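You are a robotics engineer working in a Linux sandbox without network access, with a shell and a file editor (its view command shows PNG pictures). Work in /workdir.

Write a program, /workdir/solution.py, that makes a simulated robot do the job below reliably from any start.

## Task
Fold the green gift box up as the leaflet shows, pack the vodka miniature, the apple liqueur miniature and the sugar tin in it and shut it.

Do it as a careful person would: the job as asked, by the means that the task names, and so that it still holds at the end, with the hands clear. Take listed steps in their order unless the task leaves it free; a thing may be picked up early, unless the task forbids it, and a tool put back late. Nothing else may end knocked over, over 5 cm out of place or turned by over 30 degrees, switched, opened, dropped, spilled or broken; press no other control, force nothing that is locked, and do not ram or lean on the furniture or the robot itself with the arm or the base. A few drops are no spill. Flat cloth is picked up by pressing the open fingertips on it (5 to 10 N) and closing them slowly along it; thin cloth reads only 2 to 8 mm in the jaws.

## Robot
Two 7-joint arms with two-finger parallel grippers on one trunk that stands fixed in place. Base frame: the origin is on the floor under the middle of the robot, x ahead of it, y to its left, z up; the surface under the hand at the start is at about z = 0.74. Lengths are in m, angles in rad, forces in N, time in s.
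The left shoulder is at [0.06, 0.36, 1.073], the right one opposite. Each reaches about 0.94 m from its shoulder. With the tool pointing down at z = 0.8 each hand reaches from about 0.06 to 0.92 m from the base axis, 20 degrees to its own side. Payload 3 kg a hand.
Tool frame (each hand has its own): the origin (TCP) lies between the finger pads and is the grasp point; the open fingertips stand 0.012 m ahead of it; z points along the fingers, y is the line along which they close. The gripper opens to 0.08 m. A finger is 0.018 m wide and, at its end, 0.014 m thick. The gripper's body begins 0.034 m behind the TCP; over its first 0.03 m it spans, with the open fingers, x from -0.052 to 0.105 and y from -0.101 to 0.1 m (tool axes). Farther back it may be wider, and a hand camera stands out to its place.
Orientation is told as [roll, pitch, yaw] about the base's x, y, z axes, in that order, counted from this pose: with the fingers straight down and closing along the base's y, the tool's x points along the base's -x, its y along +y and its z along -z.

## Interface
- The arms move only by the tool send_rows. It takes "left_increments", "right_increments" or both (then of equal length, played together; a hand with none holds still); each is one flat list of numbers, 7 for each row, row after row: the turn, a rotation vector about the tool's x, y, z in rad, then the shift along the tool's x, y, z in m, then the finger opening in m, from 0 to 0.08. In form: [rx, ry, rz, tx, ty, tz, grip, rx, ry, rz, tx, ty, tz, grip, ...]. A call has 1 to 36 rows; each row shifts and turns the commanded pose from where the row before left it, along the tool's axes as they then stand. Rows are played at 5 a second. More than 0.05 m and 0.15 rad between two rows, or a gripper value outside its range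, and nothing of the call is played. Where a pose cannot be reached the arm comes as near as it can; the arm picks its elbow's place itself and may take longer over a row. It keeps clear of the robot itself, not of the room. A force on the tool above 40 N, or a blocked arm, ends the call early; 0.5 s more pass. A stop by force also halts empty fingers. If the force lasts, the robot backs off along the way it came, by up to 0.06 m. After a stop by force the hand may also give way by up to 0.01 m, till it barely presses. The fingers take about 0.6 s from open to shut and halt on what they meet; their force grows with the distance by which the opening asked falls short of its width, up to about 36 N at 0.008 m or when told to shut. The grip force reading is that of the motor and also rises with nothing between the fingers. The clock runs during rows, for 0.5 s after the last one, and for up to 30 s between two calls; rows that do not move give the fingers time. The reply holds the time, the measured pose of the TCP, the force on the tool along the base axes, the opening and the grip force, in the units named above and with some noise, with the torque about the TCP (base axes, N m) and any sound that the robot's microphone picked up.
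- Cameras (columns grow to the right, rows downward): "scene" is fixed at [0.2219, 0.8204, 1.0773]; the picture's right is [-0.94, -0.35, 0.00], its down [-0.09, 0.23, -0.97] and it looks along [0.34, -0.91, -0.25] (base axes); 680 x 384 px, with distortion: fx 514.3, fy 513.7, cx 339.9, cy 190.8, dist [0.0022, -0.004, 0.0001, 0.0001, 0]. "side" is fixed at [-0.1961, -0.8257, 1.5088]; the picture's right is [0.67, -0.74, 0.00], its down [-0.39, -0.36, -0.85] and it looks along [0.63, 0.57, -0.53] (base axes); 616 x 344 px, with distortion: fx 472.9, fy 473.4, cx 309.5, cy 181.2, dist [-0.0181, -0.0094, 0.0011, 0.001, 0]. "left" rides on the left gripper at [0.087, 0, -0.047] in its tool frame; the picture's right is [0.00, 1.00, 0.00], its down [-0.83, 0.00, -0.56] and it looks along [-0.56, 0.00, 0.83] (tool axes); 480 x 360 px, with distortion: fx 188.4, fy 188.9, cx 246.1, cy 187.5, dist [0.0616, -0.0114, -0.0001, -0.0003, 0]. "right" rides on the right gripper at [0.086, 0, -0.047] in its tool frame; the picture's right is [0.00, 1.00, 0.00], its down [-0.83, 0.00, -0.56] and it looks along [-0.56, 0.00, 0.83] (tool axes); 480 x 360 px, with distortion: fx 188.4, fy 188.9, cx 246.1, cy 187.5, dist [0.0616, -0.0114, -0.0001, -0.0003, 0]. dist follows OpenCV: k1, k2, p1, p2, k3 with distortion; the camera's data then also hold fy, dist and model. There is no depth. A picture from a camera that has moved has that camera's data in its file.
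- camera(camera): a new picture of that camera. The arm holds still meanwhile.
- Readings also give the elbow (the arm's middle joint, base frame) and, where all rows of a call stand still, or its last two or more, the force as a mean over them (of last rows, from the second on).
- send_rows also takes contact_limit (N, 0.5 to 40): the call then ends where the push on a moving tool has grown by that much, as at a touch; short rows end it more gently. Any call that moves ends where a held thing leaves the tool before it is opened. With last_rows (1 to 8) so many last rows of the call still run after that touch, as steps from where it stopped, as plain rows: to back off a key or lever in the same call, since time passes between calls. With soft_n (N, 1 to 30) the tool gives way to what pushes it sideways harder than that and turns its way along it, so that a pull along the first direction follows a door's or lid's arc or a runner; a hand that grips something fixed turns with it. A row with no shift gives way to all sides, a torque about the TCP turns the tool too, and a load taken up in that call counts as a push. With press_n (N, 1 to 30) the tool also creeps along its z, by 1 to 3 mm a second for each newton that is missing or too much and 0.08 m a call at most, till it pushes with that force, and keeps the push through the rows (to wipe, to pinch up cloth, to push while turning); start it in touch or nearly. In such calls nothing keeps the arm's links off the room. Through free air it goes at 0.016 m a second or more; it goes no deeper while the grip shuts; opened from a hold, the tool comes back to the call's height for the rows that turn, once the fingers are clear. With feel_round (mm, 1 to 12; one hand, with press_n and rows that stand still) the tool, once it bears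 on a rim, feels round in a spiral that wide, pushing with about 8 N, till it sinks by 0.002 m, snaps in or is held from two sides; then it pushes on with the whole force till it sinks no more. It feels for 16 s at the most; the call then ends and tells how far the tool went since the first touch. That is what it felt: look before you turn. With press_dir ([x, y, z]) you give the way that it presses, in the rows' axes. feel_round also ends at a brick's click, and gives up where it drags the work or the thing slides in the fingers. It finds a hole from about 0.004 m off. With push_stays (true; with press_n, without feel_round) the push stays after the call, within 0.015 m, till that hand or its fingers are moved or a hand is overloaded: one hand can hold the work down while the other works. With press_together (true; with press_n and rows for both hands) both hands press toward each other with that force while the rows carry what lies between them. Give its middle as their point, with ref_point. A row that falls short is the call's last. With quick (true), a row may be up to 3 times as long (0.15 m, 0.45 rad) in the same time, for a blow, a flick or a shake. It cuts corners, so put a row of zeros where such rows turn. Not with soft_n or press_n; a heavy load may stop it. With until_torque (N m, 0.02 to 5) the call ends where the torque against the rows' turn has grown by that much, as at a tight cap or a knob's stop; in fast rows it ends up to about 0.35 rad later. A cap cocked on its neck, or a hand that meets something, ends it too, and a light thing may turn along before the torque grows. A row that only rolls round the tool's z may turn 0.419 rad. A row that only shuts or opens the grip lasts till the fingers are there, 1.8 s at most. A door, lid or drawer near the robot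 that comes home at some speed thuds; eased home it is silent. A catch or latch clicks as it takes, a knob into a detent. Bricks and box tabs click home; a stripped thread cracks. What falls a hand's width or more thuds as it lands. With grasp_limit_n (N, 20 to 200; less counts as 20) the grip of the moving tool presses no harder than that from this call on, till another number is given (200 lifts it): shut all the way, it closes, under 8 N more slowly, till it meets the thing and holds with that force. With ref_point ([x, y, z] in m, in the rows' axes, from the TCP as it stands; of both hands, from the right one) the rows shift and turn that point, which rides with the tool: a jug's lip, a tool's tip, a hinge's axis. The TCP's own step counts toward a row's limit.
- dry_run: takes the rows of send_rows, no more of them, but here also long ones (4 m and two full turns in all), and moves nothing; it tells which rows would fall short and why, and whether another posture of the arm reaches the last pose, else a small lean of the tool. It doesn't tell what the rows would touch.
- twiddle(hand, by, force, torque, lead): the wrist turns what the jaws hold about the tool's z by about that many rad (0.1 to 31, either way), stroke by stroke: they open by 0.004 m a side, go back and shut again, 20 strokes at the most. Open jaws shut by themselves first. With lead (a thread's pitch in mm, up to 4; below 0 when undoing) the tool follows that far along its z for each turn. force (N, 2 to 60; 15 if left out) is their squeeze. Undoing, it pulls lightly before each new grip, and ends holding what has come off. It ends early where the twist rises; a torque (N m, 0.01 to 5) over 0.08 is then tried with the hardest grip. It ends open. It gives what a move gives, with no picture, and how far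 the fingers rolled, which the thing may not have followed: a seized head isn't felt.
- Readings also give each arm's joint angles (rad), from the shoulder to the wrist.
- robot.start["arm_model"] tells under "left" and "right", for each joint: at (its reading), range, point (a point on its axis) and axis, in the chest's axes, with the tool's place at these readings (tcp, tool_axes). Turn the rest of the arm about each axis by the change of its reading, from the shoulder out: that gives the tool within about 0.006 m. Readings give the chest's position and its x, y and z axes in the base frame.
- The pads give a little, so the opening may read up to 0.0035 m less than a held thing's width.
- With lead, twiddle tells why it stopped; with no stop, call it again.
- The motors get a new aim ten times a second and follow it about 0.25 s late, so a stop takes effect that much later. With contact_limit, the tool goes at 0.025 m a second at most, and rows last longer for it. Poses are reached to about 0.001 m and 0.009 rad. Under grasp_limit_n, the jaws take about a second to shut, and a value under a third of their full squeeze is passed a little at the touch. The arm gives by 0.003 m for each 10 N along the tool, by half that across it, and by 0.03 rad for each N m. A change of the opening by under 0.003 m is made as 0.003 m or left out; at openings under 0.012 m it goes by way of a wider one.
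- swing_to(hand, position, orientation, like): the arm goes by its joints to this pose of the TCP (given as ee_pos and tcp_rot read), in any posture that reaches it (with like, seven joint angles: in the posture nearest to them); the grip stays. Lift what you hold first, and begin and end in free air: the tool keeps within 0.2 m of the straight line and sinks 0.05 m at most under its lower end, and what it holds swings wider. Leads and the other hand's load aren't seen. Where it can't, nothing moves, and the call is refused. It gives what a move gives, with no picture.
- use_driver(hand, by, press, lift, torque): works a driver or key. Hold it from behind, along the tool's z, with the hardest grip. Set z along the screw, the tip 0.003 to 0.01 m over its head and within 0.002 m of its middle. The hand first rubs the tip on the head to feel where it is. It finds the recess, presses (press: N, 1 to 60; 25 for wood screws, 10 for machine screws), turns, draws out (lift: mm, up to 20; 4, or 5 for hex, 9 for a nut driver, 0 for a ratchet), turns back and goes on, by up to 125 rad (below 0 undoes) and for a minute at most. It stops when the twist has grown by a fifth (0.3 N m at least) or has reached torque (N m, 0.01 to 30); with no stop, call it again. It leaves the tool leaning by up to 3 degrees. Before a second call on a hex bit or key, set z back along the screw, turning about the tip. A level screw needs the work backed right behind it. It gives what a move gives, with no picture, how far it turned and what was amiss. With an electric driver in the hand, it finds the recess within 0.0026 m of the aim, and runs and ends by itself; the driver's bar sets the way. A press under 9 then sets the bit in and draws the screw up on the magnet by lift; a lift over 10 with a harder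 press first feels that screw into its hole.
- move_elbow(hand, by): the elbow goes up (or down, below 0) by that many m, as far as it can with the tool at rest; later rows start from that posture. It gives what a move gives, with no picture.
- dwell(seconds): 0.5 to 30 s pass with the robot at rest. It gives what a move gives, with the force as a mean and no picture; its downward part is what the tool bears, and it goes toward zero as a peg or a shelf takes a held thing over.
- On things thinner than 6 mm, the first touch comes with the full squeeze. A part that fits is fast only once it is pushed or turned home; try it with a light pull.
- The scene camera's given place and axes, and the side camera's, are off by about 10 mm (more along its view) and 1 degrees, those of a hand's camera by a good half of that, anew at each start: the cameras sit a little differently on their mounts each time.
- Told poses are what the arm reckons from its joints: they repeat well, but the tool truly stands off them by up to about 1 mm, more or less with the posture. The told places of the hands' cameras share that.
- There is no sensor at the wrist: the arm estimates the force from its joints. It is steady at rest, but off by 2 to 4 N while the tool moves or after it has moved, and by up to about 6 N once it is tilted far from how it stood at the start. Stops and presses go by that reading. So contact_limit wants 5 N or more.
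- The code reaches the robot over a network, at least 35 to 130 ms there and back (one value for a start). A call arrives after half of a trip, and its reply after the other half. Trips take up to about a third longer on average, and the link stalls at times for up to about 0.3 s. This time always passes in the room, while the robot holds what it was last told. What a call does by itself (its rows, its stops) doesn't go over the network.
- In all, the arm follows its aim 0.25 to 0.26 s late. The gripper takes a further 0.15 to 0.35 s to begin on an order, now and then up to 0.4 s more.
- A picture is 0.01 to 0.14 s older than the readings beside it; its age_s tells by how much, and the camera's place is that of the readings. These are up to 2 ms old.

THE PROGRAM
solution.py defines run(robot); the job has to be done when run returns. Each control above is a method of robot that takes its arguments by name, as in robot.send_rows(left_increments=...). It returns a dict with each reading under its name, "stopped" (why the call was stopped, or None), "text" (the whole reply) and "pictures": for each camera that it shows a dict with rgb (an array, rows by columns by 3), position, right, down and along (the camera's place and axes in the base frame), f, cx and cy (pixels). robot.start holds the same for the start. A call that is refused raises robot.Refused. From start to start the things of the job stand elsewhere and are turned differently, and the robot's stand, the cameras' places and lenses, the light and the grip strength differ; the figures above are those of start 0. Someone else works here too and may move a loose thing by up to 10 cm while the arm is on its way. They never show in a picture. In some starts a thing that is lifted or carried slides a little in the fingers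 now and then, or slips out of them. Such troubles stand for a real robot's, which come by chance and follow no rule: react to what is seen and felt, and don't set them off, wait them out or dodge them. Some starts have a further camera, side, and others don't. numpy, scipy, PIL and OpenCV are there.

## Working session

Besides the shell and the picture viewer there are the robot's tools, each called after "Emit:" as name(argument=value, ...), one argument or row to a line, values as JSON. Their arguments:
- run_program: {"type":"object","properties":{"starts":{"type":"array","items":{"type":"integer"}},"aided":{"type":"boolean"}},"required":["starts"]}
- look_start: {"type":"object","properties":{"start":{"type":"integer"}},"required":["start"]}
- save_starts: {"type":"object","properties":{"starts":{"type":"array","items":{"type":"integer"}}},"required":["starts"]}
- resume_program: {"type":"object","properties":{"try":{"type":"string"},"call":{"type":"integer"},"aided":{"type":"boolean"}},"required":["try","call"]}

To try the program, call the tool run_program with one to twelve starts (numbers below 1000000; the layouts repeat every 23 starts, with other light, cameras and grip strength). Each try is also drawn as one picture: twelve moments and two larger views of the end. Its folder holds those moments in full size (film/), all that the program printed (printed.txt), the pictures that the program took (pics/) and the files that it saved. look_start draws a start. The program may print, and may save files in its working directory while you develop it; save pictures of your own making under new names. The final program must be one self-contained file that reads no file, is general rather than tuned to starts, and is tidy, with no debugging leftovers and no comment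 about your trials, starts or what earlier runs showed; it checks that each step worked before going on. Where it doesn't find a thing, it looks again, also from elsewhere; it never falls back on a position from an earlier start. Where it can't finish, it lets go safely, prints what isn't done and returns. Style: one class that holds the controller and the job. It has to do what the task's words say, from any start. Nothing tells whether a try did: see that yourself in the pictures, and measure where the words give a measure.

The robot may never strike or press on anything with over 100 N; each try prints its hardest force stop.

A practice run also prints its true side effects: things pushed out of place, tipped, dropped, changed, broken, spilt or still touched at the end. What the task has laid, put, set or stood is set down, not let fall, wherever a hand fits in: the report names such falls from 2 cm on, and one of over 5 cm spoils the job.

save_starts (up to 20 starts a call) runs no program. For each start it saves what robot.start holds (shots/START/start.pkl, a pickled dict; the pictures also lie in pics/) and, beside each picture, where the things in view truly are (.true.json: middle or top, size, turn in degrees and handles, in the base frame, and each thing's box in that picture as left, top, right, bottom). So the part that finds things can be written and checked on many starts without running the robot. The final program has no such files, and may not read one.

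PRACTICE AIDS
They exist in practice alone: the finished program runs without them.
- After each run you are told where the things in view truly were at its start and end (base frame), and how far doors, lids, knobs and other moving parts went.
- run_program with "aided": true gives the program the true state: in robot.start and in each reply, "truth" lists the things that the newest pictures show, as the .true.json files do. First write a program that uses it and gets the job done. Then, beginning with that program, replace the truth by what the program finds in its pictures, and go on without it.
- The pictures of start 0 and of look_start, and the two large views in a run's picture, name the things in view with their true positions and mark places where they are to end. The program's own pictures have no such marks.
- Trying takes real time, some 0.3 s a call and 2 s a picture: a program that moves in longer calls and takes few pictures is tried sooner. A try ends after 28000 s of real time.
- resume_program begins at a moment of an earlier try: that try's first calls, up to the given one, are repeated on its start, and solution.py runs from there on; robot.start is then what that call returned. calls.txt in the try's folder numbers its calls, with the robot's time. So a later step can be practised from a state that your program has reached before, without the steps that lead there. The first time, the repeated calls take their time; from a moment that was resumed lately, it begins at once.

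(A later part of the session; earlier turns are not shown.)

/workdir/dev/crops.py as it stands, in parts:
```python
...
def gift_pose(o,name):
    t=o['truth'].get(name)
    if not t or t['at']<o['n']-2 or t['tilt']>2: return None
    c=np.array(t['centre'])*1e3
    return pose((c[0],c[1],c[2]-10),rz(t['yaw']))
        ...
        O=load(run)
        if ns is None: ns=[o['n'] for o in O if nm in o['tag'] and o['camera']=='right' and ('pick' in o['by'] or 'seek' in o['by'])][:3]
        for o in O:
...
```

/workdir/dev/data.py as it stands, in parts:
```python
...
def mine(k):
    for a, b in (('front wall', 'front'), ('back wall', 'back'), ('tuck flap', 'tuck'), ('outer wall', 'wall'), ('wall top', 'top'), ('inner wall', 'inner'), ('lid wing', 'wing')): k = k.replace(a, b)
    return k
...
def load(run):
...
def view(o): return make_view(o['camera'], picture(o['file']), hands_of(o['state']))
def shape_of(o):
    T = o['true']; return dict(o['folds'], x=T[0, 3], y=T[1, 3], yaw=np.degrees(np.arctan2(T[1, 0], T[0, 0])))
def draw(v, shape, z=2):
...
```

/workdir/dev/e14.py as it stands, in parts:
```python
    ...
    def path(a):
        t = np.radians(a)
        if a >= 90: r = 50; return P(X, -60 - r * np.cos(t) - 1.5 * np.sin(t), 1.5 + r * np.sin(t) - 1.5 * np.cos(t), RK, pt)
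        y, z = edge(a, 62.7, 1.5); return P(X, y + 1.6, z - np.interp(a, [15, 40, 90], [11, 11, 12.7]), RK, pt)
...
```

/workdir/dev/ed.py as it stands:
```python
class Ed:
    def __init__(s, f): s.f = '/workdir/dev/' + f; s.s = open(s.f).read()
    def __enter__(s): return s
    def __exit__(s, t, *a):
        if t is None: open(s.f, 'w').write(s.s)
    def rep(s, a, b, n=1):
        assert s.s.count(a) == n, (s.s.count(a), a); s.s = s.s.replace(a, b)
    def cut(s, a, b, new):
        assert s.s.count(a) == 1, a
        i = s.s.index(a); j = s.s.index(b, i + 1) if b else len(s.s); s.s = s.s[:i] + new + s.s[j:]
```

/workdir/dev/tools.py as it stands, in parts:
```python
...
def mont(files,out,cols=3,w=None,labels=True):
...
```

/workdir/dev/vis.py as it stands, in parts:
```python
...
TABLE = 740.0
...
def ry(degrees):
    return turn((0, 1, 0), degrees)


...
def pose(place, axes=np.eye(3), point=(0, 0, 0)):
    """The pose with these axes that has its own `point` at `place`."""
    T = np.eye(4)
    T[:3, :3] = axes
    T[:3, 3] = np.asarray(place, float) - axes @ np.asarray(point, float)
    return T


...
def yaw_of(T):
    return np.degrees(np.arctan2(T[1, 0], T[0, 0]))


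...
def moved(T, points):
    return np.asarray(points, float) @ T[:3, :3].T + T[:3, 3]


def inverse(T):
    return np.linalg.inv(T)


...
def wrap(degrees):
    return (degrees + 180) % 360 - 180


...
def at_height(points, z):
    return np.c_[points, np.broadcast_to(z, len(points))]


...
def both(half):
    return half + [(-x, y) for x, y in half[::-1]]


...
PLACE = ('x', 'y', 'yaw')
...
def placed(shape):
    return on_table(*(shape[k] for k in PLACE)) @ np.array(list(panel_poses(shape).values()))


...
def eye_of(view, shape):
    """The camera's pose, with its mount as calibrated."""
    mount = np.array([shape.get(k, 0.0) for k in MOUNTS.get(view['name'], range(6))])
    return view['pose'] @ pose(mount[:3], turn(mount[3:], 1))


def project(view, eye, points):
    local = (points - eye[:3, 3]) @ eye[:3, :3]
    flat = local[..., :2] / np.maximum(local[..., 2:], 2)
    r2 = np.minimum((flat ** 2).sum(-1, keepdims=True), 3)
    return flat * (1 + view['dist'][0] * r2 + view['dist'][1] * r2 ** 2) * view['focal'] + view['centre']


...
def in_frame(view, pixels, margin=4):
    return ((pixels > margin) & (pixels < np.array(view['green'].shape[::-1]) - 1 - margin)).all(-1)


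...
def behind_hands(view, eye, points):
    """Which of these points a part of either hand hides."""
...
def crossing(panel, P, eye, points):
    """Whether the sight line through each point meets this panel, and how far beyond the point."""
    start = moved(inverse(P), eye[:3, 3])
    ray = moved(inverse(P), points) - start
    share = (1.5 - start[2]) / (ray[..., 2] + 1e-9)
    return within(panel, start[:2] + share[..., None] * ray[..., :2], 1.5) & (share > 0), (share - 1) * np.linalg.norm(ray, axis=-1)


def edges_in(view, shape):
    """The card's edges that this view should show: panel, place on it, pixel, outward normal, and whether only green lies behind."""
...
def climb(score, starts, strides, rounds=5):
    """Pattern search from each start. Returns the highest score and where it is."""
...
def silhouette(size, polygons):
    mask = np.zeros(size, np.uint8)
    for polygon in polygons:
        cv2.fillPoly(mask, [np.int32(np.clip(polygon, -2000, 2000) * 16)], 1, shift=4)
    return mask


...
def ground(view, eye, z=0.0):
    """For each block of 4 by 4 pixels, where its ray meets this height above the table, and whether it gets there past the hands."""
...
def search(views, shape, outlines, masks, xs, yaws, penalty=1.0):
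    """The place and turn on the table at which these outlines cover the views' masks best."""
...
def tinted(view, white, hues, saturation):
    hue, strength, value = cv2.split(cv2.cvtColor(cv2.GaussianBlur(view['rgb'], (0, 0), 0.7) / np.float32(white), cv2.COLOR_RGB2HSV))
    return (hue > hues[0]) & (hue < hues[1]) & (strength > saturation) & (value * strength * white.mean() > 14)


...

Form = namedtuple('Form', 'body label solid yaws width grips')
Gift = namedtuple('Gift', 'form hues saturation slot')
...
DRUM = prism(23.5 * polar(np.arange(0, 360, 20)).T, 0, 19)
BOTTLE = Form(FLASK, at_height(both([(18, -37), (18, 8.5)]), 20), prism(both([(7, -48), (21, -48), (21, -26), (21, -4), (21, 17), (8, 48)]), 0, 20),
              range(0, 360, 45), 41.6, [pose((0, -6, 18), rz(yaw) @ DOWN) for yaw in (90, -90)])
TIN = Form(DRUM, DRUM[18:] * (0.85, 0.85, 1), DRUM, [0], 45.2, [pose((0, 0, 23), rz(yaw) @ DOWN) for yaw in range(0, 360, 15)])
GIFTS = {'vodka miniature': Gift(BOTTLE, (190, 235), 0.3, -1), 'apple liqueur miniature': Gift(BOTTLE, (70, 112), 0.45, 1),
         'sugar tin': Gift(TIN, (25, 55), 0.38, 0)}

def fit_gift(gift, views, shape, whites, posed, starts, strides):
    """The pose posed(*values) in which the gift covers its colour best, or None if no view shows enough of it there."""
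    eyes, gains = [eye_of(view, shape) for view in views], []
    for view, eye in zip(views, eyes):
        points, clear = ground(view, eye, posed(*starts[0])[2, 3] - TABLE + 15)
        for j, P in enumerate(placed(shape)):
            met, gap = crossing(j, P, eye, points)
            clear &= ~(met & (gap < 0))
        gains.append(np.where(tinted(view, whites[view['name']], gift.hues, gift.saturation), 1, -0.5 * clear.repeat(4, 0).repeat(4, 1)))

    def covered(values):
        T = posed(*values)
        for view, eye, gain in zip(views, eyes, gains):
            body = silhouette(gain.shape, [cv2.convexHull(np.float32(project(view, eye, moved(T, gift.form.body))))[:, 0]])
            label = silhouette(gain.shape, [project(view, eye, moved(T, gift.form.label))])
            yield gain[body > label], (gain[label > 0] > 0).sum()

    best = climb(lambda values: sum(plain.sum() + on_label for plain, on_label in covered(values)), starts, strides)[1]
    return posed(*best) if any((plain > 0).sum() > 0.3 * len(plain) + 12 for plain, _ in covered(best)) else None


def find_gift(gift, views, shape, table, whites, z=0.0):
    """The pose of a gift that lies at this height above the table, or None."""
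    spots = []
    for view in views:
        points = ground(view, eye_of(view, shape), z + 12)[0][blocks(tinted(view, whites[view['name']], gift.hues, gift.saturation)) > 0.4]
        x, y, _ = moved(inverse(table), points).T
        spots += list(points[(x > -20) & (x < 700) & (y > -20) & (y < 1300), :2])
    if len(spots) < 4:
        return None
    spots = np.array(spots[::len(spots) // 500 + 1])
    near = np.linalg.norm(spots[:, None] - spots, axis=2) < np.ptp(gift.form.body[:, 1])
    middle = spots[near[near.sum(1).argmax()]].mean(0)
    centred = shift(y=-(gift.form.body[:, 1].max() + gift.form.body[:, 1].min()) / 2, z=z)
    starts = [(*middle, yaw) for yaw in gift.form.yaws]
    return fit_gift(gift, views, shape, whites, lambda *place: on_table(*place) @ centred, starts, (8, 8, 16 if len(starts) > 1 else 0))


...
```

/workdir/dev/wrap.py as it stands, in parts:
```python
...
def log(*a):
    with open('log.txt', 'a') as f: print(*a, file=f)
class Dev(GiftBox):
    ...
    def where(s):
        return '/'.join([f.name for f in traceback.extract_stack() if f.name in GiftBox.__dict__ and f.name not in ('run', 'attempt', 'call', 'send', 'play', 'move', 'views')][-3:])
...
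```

View /workdir/v/m.png

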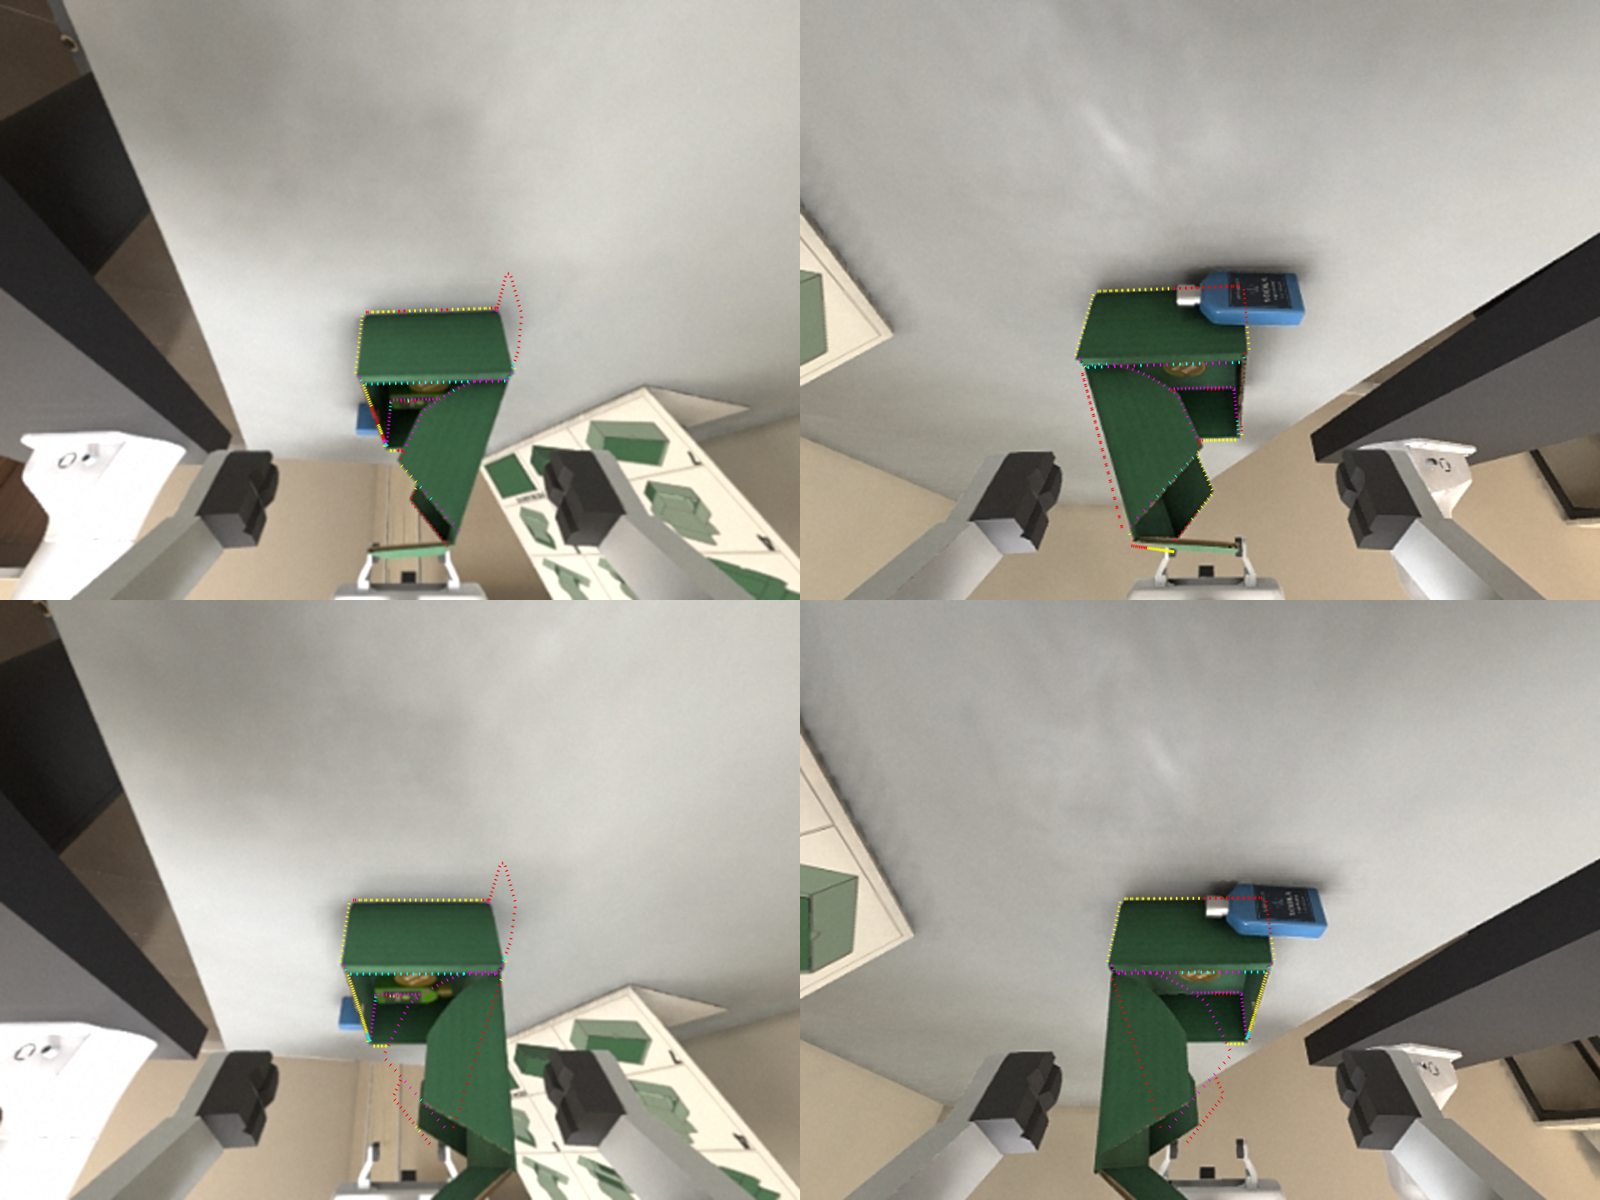

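```bash
cd /workdir; sed -i "s/if nm in o\['tag'\]/if name in o['tag']/" dev/crops.py; python3 dev/crops.py && echo ok
```

```text
ok
```

View /workdir/v/m.png

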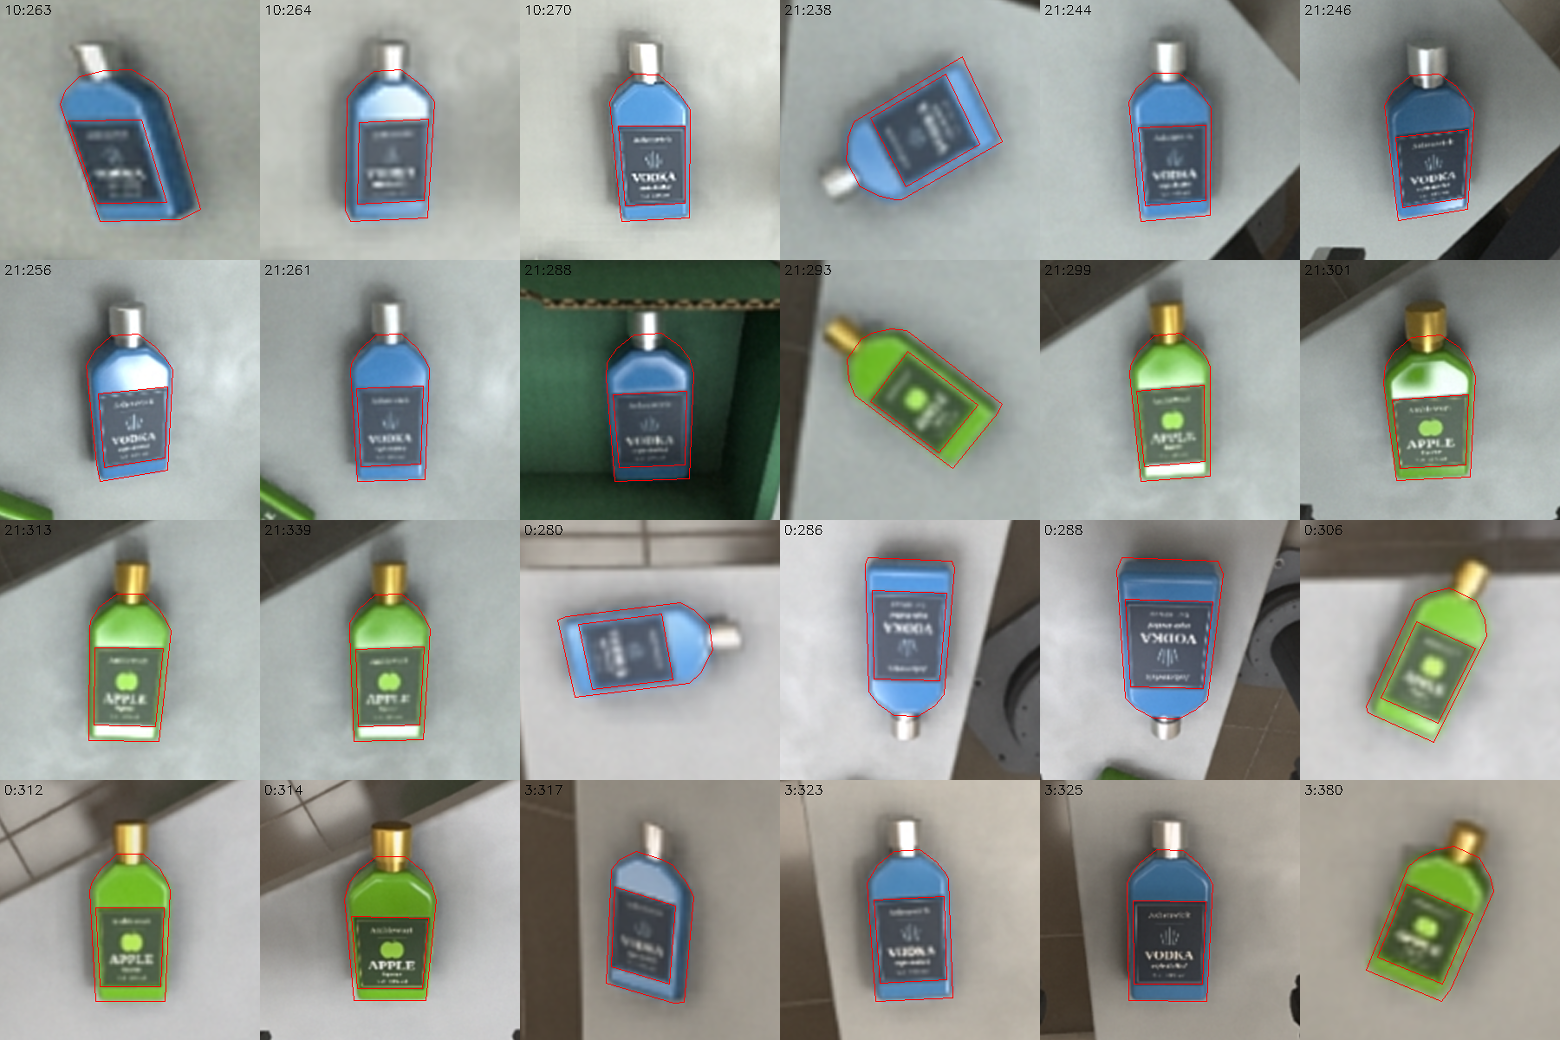

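```bash
cd /workdir; cat > dev/gifteval.py <<'E'
"""python3 dev/gifteval.py 'run glob' ... : single-view gift fits against the truth (views of pick/seek/pack/put_aside, and in_hand)"""
import sys, time; sys.path.insert(0,'/workdir/dev')
from data import *
from crops import gift_pose
from multiprocessing import Pool
cv2.setNumThreads(1)
def one(run):
    fs=sorted(glob.glob(f'/workdir/runs/{run}/**/after_*.pkl',recursive=True))
    if not fs: return []
    st=pickle.load(open(fs[0],'rb')); out=[]; seen=set()
    for o in load(run):
        for name,g in GIFTS.items():
            if not (name in o['tag'] or ('lay' in o['tag'] and 'sugar' in name and ('pick' in o['by'] or 'aside' in o['by']))) or 'look' in o['by']: continue
            t=o['truth'].get(name)
            if not t or t['at']!=o['n']: continue
            v=view(o); H=v['hands'][o['camera']][0]
            if 'in_hand' in o['by']:
                true=moved(inverse(H),np.array(t['centre'])*1e3)
                held=min((inverse(G) for G in g.form.grips),key=lambda h: abs(wrap(yaw_of(H@h)-t['yaw'])))
                if 'aside' in o['by'] and g.slot: continue
                T=fit_gift(g,[v],o['shape'],st['whites'],lambda x,z,p: H@pose((x,0,z),ry(p))@held,[(0,0,0)],(2,2,4))
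                out.append((run,o['n'],name[:5],'held',99 if T is None else np.linalg.norm((inverse(H)@T)[:3,3]-true),0)); continue
            G=gift_pose(o,name)
            if G is None: continue
            e=eye_of(v,o['shape']); d=np.linalg.norm(e[:3,3]-G[:3,3]); key=(name,tuple((H[:3,3]/15).round()),tuple((G[:2,3]/10).round()))
            if d>560 or key in seen or not in_frame(v,project(v,e,moved(G,g.form.solid))).all() or behind_hands(v,e,G[None,:3,3])[0]: continue
            seen.add(key); T=find_gift(g,[v],o['shape'],st['table'],st['whites'],3 if G[2,3]>741.5 else 0)
            kind='far' if d>330 else 'box' if G[2,3]>741.5 else 'near'
            out.append((run,o['n'],name[:5],kind)+((99,0) if T is None else (np.linalg.norm((T-G)[:2,3]),abs(wrap(yaw_of(T)-yaw_of(G))) if g.slot else 0)))
    return out
if __name__=='__main__':
    runs=[d.split('/')[-1] for a in sys.argv[1:] for d in sorted(glob.glob('/workdir/runs/'+a))]; t0=time.time()
    R=sum(Pool(2).map(one,runs,1),[])
    for kind in ('far','near','box','held'):
        print(kind,end=': ')
        for nm in ('vodka','apple','sugar'):
            A=np.array([r[4:] for r in R if r[3]==kind and r[2]==nm]).reshape(-1,2); ok=A[:,0]<12
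            if ok.any(): print(nm,len(A),'bad',(~ok).sum(),'mean',A[ok].mean(0).round(1),'max',A[ok].max(0).round(1),end=' | ')
        print()
    print([(r[0][:3]+r[0][9:],r[1],r[2],r[3],round(r[4]),round(r[5])) for r in R if r[4]>=(12 if r[3]=='far' else 5) or r[5]>10],round(time.time()-t0))
E
python3 dev/gifteval.py '069*' '061*' '064*'
```

```text
multiprocessing.pool.RemoteTraceback: 
"""
Traceback (most recent call last):
  File "/workdir/dev/gifteval.py", line 16, in one
    v=view(o); H=v['hands'][o['camera']][0]
                 ~~~~~~~~~~^^^^^^^^^^^^^
KeyError: 'scene'
"""

The above exception was the direct cause of the following exception:

Traceback (most recent call last):
  File "/workdir/dev/gifteval.py", line 33, in <module>
    R=sum(Pool(2).map(one,runs,1),[])
          ~~~~~~~~~~~^^^^^^^^^^^^
KeyError: 'scene'
```

```bash
cd /workdir; sed -i "s/if not t or t\['at'\]!=o\['n'\]: continue/if not t or t['at']!=o['n'] or o['camera'] not in HANDS: continue/" dev/gifteval.py; export OMP_NUM_THREADS=1 OPENBLAS_NUM_THREADS=1; python3 dev/gifteval.py '069*' '061*' '064*'
cd dev; python3 - <<'E'
from ed import Ed
with Ed('vis.py') as e:
    e.cut("def fit_gift(", "def find_gift(", '''def glare_in(view, white, colour):
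    """The pale spots inside the patches of a colour, where glass or tin mirrors the light."""
    patches = cv2.findContours(cv2.morphologyEx(np.uint8(colour), cv2.MORPH_CLOSE, np.ones((7, 7))), cv2.RETR_EXTERNAL, cv2.CHAIN_APPROX_SIMPLE)[0]
    return (silhouette(colour.shape, [cv2.convexHull(patch)[:, 0] for patch in patches]) > 0) & (view['rgb'].sum(-1) > 0.85 * white.sum())


def fit_gift(gift, views, shape, whites, posed, starts, strides):
    """The pose posed(*values) in which the gift covers its colour best, or None if no view shows enough of it there."""
    eyes, gains = [eye_of(view, shape) for view in views], []
    for view, eye in zip(views, eyes):
        points, clear = ground(view, eye, posed(*starts[0])[2, 3] - TABLE + 15)
        for j, P in enumerate(placed(shape)):
            met, gap = crossing(j, P, eye, points)
            clear &= ~(met & (gap < 0))
        white, loss = whites[view['name']], -0.5 * clear.repeat(4, 0).repeat(4, 1)
        colour = tinted(view, white, gift.hues, gift.saturation)
        dark = view['rgb'].sum(-1) < 0.75 * white.sum()
        gains.append([np.where(colour | glare_in(view, white, colour), 1, loss), np.where(colour, 1, loss * ~dark)])

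    def covered(values):
        T = posed(*values)
        for view, eye, (on_body, on_label) in zip(views, eyes, gains):
            body = silhouette(on_body.shape, [cv2.convexHull(np.float32(project(view, eye, moved(T, gift.form.body))))[:, 0]])
            label = silhouette(on_body.shape, [project(view, eye, moved(T, outline)) for outline in gift.form.labels])
            yield on_body[body > label], on_label[label > 0]

    best = climb(lambda values: sum(body.sum() + label.sum() for body, label in covered(values)), starts, strides)[1]
    return posed(*best) if any((body > 0).sum() > 0.3 * len(body) + 12 for body, _ in covered(best)) else None


''')
    e.rep("'body label solid", "'body labels solid")
    e.rep("FLASK, at_height(both([(18, -37), (18, 8.5)]), 20), ", "FLASK, [at_height(both([(18, -37), (18, 8.5)]), 20)], ")
    e.rep("DRUM, DRUM[18:] * (0.85, 0.85, 1), DRUM", "DRUM, [], DRUM")
E
cd ..; python3 dev/gifteval.py '069*' '061*' '064*'
```

```text
far: vodka 10 bad 1 mean [1.7 2.8] max [4.9 4. ] | apple 4 bad 0 mean [3.1 6.2] max [ 4.3 13. ] | sugar 2 bad 0 mean [6. 0.] max [6.7 0. ] | 
near: vodka 24 bad 1 mean [1.6 1.1] max [3.2 3. ] | apple 16 bad 4 mean [1.8 1.1] max [4.1 4. ] | sugar 23 bad 0 mean [1.8 0. ] max [3.4 0. ] | 
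box: vodka 7 bad 0 mean [1.2 0.1] max [3. 1.] | apple 5 bad 0 mean [1.7 0.2] max [2.9 1. ] | sugar 5 bad 0 mean [7.5 0. ] max [8.7 0. ] | 
held: vodka 7 bad 0 mean [10.8  0. ] max [11.5  0. ] | apple 5 bad 1 mean [9.8 0. ] max [10.9  0. ] | sugar 9 bad 0 mean [9.7 0. ] max [10.  0.] | 
[('0690', 34, 'sugar', 'held', 9, 0), ('0690', 295, 'vodka', 'held', 11, 0), ('0690', 306, 'apple', 'far', 4, 13), ('0690', 321, 'apple', 'held', 10, 0), ('0690', 347, 'sugar', 'held', 9, 0), ('0690', 353, 'sugar', 'box', 7, 0), ('06910', 264, 'vodka', 'far', 21, 179), ('06920', 35, 'sugar', 'held', 10, 0), ('06920', 320, 'vodka', 'held', 11, 0), ('06920', 346, 'apple', 'held', 10, 0), ('06920', 372, 'sugar', 'held', 10, 0), ('06920', 378, 'sugar', 'box', 7, 0), ('06921', 256, 'vodka', 'near', 23, 178), ('06921', 282, 'vodka', 'held', 10, 0), ('06921', 299, 'apple', 'near', 99, 0), ('06921', 301, 'apple', 'near', 23, 179), ('06921', 313, 'apple', 'near', 23, 172), ('06921', 341, 'apple', 'near', 23, 177), ('06922', 236, 'vodka', 'held', 11, 0), ('06922', 262, 'apple', 'held', 9, 0), ('06922', 288, 'sugar', 'held', 9, 0), ('06922', 294, 'sugar', 'box', 9, 0), ('0693', 34, 'sugar', 'held', 10, 0), ('0693', 369, 'vodka', 'held', 11, 0), ('0693', 395, 'apple', 'held', 11, 0), ('0693', 421, 'sugar', 'held', 10, 0), ('0693', 427, 'sugar', 'box', 8, 0), ('0695', 269, 'vodka', 'held', 10, 0), ('0695', 295, 'apple', 'held', 13, 0), ('0695', 321, 'sugar', 'held', 9, 0), ('0695', 327, 'sugar', 'box', 6, 0), ('06120', 31, 'sugar', 'held', 10, 0), ('06122', 252, 'vodka', 'held', 11, 0)] 9
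far: vodka 10 bad 0 mean [1.4 2.6] max [2.4 5. ] | apple 4 bad 0 mean [2.4 3. ] max [3.5 7. ] | sugar 2 bad 0 mean [3.6 0. ] max [3.9 0. ] | 
near: vodka 24 bad 0 mean [1.5 1. ] max [3.2 3. ] | apple 16 bad 1 mean [1.9 1.4] max [4.1 4. ] | sugar 23 bad 0 mean [1.7 0. ] max [2.7 0. ] | 
box: vodka 7 bad 0 mean [1.3 0.1] max [3. 1.] | apple 5 bad 0 mean [1.5 0.4] max [2.4 1. ] | sugar 5 bad 0 mean [5. 0.] max [6.5 0. ] | 
held: vodka 7 bad 0 mean [10.5  0. ] max [11.3  0. ] | apple 5 bad 1 mean [9.9 0. ] max [11.1  0. ] | sugar 9 bad 0 mean [9.7 0. ] max [10.  0.] | 
[('0690', 34, 'sugar', 'held', 9, 0), ('0690', 295, 'vodka', 'held', 11, 0), ('0690', 321, 'apple', 'held', 10, 0), ('0690', 347, 'sugar', 'held', 9, 0), ('06920', 35, 'sugar', 'held', 10, 0), ('06920', 320, 'vodka', 'held', 11, 0), ('06920', 346, 'apple', 'held', 10, 0), ('06920', 372, 'sugar', 'held', 10, 0), ('06920', 378, 'sugar', 'box', 6, 0), ('06921', 282, 'vodka', 'held', 10, 0), ('06921', 313, 'apple', 'near', 27, 179), ('06922', 236, 'vodka', 'held', 11, 0), ('06922', 262, 'apple', 'held', 9, 0), ('06922', 288, 'sugar', 'held', 9, 0), ('06922', 294, 'sugar', 'box', 6, 0), ('0693', 34, 'sugar', 'held', 10, 0), ('0693', 369, 'vodka', 'held', 10, 0), ('0693', 395, 'apple', 'held', 11, 0), ('0693', 421, 'sugar', 'held', 10, 0), ('0693', 427, 'sugar', 'box', 6, 0), ('0695', 269, 'vodka', 'held', 10, 0), ('0695', 295, 'apple', 'held', 13, 0), ('0695', 321, 'sugar', 'held', 9, 0), ('06120', 31, 'sugar', 'held', 10, 0), ('06122', 252, 'vodka', 'held', 11, 0)] 10
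```

```bash
cd /workdir; export OMP_NUM_THREADS=1 OPENBLAS_NUM_THREADS=1; sed -i "s/np.linalg.norm((inverse(H)@T)\[:3,3\]-true)/np.linalg.norm(moved(inverse(H)@T,(0,0,10))-true)/" dev/gifteval.py
cd dev; python3 - <<'E'
from ed import Ed
with Ed('vis.py') as e:
    e.rep("np.where(colour, 1, loss * ~dark)])", "np.where(colour | dark, 0.6 * colour + 0.4 * dark, loss)])")
E
cd ..; python3 dev/gifteval.py '069*' '061*' '064*'; grep -h HELD runs/069*/log.txt | cut -c1-140 | head -8; for s in 3 5; do echo == $s; grep -v come_in runs/069_start$s/log.txt | awk -v s=$s '{n=substr($1,2)+0} (s==3 && n>=104 && n<=185 && (/LOOK/ || n<114)) || (s==5 && n>=190 && n<=203)' | cut -c1-190; done
```

```text
far: vodka 10 bad 0 mean [2.2 2. ] max [4.5 4. ] | apple 4 bad 0 mean [2.  3.2] max [2.8 8. ] | sugar 2 bad 0 mean [3.6 0. ] max [3.9 0. ] | 
near: vodka 24 bad 0 mean [1.2 1.1] max [3.2 3. ] | apple 16 bad 0 mean [1.3 0.6] max [2.6 3. ] | sugar 23 bad 0 mean [1.7 0. ] max [2.7 0. ] | 
box: vodka 7 bad 0 mean [1.3 0.1] max [3. 1.] | apple 5 bad 0 mean [1.5 0.2] max [2.4 1. ] | sugar 5 bad 0 mean [5. 0.] max [6.5 0. ] | 
held: vodka 7 bad 0 mean [2.7 0. ] max [4.3 0. ] | apple 5 bad 0 mean [2.7 0. ] max [4.6 0. ] | sugar 9 bad 0 mean [1.1 0. ] max [1.7 0. ] | 
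[('06920', 378, 'sugar', 'box', 6, 0), ('06922', 294, 'sugar', 'box', 6, 0), ('0693', 427, 'sugar', 'box', 6, 0)] 10
#34 HELD [-0.  0. 23.] [ 1.5  0.  22.9] [0. 4. 0.] (array([ 1.3,  0.1, 13.5]), 0)
#295 HELD [-6.  0. 18.] [-6.9  0.  18.5] [ 0. -0.  0.] (array([-3.5, -0.4,  7.9]), 12)
#321 HELD [ 6.  0. 18.] [ 5.5  0.  18. ] [ 2. -0. -0.] (array([ 7.4, -0.2,  8.4]), 12)
#347 HELD [-0.  0. 23.] [ 0.9  0.  22.9] [ 0.   4.5 -0. ] (array([ 1.6,  0.1, 13.6]), 0)
#35 HELD [-0.  0. 23.] [ 2.2  0.  23. ] [0. 3. 0.] (array([ 2.9, -0.2, 13.4]), 0)
#320 HELD [-6.  0. 18.] [-6.8  0.  18.4] [-0.  0.  0.] (array([-4.3, -0.9,  7.9]), 12)
#346 HELD [-6.  0. 18.] [-6.4  0.  17.9] [ 0.5 -0.  -0. ] (array([-4.6, -0.1,  8.2]), 12)
#372 HELD [-0.  0. 23.] [ 0.5  0.  22.7] [-0.  4. -0.] (array([ 1.7, -0.1, 12.7]), 0)
== 3
#105 LOOK hold_front/hover/look 0.81 0.1s d=[-0.4  0.   0. ]
#106 fold_ears/hold_front l [-25 -62  51] w=39.9 F=[ 0 -1  0] r [226 -11 170] w=79.8 F=[0 0 0] 
#107 fold_ears/hold_front/pinch l [-25 -62  51] w=3.0 F=[ 0 -1  0] r [226 -10 170] w=79.8 F=[0 0 0] 
#109 LOOK fold_ears/look 0.82 0.1s d=[ 0.8  0.1 -0. ]
#110 crease/overbend_back_ear/get_under l [-25 -62 127] w=0.0 F=[0 0 0] r [197  82 121] w=0.0 F=[ 0 -2  0] stopped in row 8 (left hand): the held thing left the tool; the commanded pose is n
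#111 back_off/back_off l [-25 -62 127] w=0.0 F=[0 0 0] r [222  83 175] w=0.0 F=[-3 -1 -1] 
#112 back_off/back_off/let_go l [-25 -62 127] w=20.1 F=[0 0 0] r [222  83 175] w=0.0 F=[-3 -1 -1] 
#113 back_off/back_off l [-25 -61 187] w=20.1 F=[ 0  1 -2] r [222  83 175] w=0.0 F=[-3 -1 -1] 
#121 LOOK fold_ears/watch/look 0.86 0.9s d=[ 0.1 -0.8 -0.1] rfe=-9.9+0.1 rbe=0.1-0.7
#125 LOOK hold_front/hover/look 0.85 0.1s d=[ 0.1 -0.9 -0. ]
#129 LOOK fold_ears/look 0.71 0.1s d=[-0.  -0.6 -0.1] F=90.3-10.3
#137 LOOK fold_ears/crease/look 0.77 0.5s d=[ 0.1 -0.6 -0.1] F=90.1-10.1
#143 LOOK fold_ears/crease/look 0.80 0.6s d=[-0.1 -0.4 -0.1] F=90.1-10.1 rfe=86.0-68.0
#149 LOOK fold_ears/crease/look 0.77 0.6s d=[ 0.  -0.5 -0.1] F=90.1-10.0 rfe=87.6-69.6
#155 LOOK fold_ears/crease/look 0.78 0.6s d=[ 0.  -0.4 -0.1] F=90.1-10.0 rfe=87.6-69.6
#161 LOOK fold_ears/crease/look 0.78 0.6s d=[-0.  -0.4 -0.1] F=90.1-10.0 rfe=87.6-69.6
#172 LOOK fold_ears/watch/look 0.86 1.0s d=[-0.4 -0.9  0. ] rfe=87.6+5.4 rbe=85.7+3.4
#176 LOOK hold_front/hover/look 0.82 0.1s d=[-0.5 -0.4  0.1] rfe=87.6+6.0
#180 LOOK fold_ears/look 0.82 0.1s d=[-0.3 -0.  -0. ] rfe=87.6+5.9
== 5
#190 LOOK hold_front/hover/look 0.86 0.1s d=[0.5 0.9 0.4] li=-0.3+3.7
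#191 close_left_side/hold_front l [-226   -9  170] w=79.9 F=[-3 -2  0] r [ 70 -62  51] w=40.0 F=[ 1  2 -2] 
#192 close_left_side/hold_front/pinch l [-226   -9  170] w=79.9 F=[-3 -2  0] r [ 70 -62  51] w=2.8 F=[ 0  2 -1] 
#194 LOOK close_left_side/look 0.85 0.1s d=[ 0.5  0.8 -0.1] li=-0.3+4.0
#195 close_left_side/start_side/get_under l [-272   -5  117] w=0.0 F=[ 0 -3  1] r [ 70 -63 109] w=2.8 F=[-1  2 -3] 
#196 close_left_side/start_side/get_under l [-239   -5   29] w=0.0 F=[-2 -1  0] r [ 70 -63 109] w=2.8 F=[-1  3 -3] 
#197 close_left_side/start_side/get_under l [-238   -5   29] w=0.0 F=[-2 -1 -1] r [ 69 -62  52] w=2.8 F=[2 1 2] 
#198 close_left_side/start_side l [-165   -5  110] w=0.0 F=[-3 -1  0] r [ 70 -63  52] w=2.8 F=[ 1  1 -1] 
#199 close_left_side/start_side/wait l [-165   -5  110] w=0.0 F=[-3 -1  0] r [ 70 -63  52] w=2.8 F=[ 1  1 -1] 
#200 close_left_side/start_side l [-225  -10  170] w=0.0 F=[-2 -2  1] r [ 70 -63  52] w=2.8 F=[1 1 2] 
#202 LOOK close_left_side/start_side/look 0.87 0.9s d=[0.  1.6 0.2] li=0.8+2.8
#203 back_off/back_off/let_go l [-224   -9  170] w=0.0 F=[-2 -2  1] r [ 71 -62  51] w=22.8 F=[ 0  2 -2] 
```

```bash
cd /workdir; cat > dev/ov.py <<'E'
"""python3 dev/ov.py RUN n n ... : overlays of the true shape (EST=1: the estimate before that look) on the views taken at these calls, cropped to the box"""
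import sys; sys.path.insert(0,'/workdir/dev')
from data import *
from tools import mont
O=load(sys.argv[1]); ims=[]
for o in O:
    if o['n'] in map(int,sys.argv[2:]):
        s=dict(o['shape'])
        if 'true' in o and not os.environ.get('EST'):
            s.update({k:v for k,v in shape_of(o).items() if k in PLACE}); s.update({mine(k):v['now'] for k,v in o['truth'].items() if 'now' in v and v['at']>=o['n']-1})
        v=view(o); im=draw(v,s,3); P=edges_in(v,s)[2]*3
        if len(P) and not os.environ.get('FULL'):
            c=(P.min(0)+P.max(0))/2; r=(np.ptp(P,axis=0)*(1,4/3)).max()*0.55; im=cv2.getRectSubPix(im,(int(2*r),int(1.5*r)),tuple(map(float,c)))
        ims.append(cv2.resize(im,(800,600),interpolation=cv2.INTER_AREA))
mont(ims,'/workdir/v/m.png',2,int(os.environ.get('W',750)))
E
EST=1 python3 dev/ov.py 069_start3 128 129 148 149; cat > dev/errs.py <<'E'
"""python3 dev/errs.py 'glob' : looks whose estimate was far from the truth"""
import sys,glob,re
for f in sorted(glob.glob(f'/workdir/runs/{sys.argv[1]}/log.txt')):
    last=None; lo=1
    for l in open(f):
        if ' LOOK ' not in l: continue
        w=l.split(); sh=float(w[3]); lo=min(lo,sh); d=re.search(r'd=\[(.*?)\]',l)
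        if not d:
            if sh<0.5: print(f.split('/')[-2],l.strip()[:110])
            continue
        d=[abs(float(x)) for x in d[1].split()]; bad=[m[0] for m in re.finditer(r'(\w+)=(-?[\d.]+)([-+][\d.]+)',l) if abs(float(m[3]))>(4.5 if m[1] in 'FB' else 8)]
        key=([b.split('=')[0] for b in bad],max(d[:2])>2.5 or d[2]>1,sh<0.5)
        if any(key) and key!=last: print(f.split('/')[-2],w[0],w[2],sh,d,*bad)
        last=key
E
python3 dev/errs.py '069*'
```

```text
069_start0 #239 close_left_side/watch/look 0.8 [0.3, 1.8, 0.0] lbe=74.8+8.1
069_start0 #418 overbend_tuck/hold_tuck/look 0.8 [0.6, 3.0, 0.3]
069_start11 #95 raise_front/watch/look 0.8 [0.4, 2.6, 0.2]
069_start21 #174 close_right_side/raise_back/look 0.72 [0.1, 4.7, 0.0]
069_start22 #344 fold_wing/crease/look 0.73 [3.5, 1.0, 0.2]
069_start3 #129 fold_ears/look 0.71 [0.0, 0.6, 0.1] F=90.3-10.3
069_start3 #143 fold_ears/crease/look 0.8 [0.1, 0.4, 0.1] F=90.1-10.1 rfe=86.0-68.0
069_start5 #122 fold_ears/crease/look 0.79 [0.7, 0.1, 0.1] lfe=85.8+8.2
069_start5 #213 close_left_side/watch/look 0.89 [0.2, 1.4, 0.2] lfe=85.6+8.9
069_start5 #392 overbend_tuck/hold_tuck/look 0.81 [1.0, 3.2, 0.1]
069_start5 #425 shut_lid/watch/look 0.73 [0.5, 2.8, 0.3] tuck=88.3+13.8
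```

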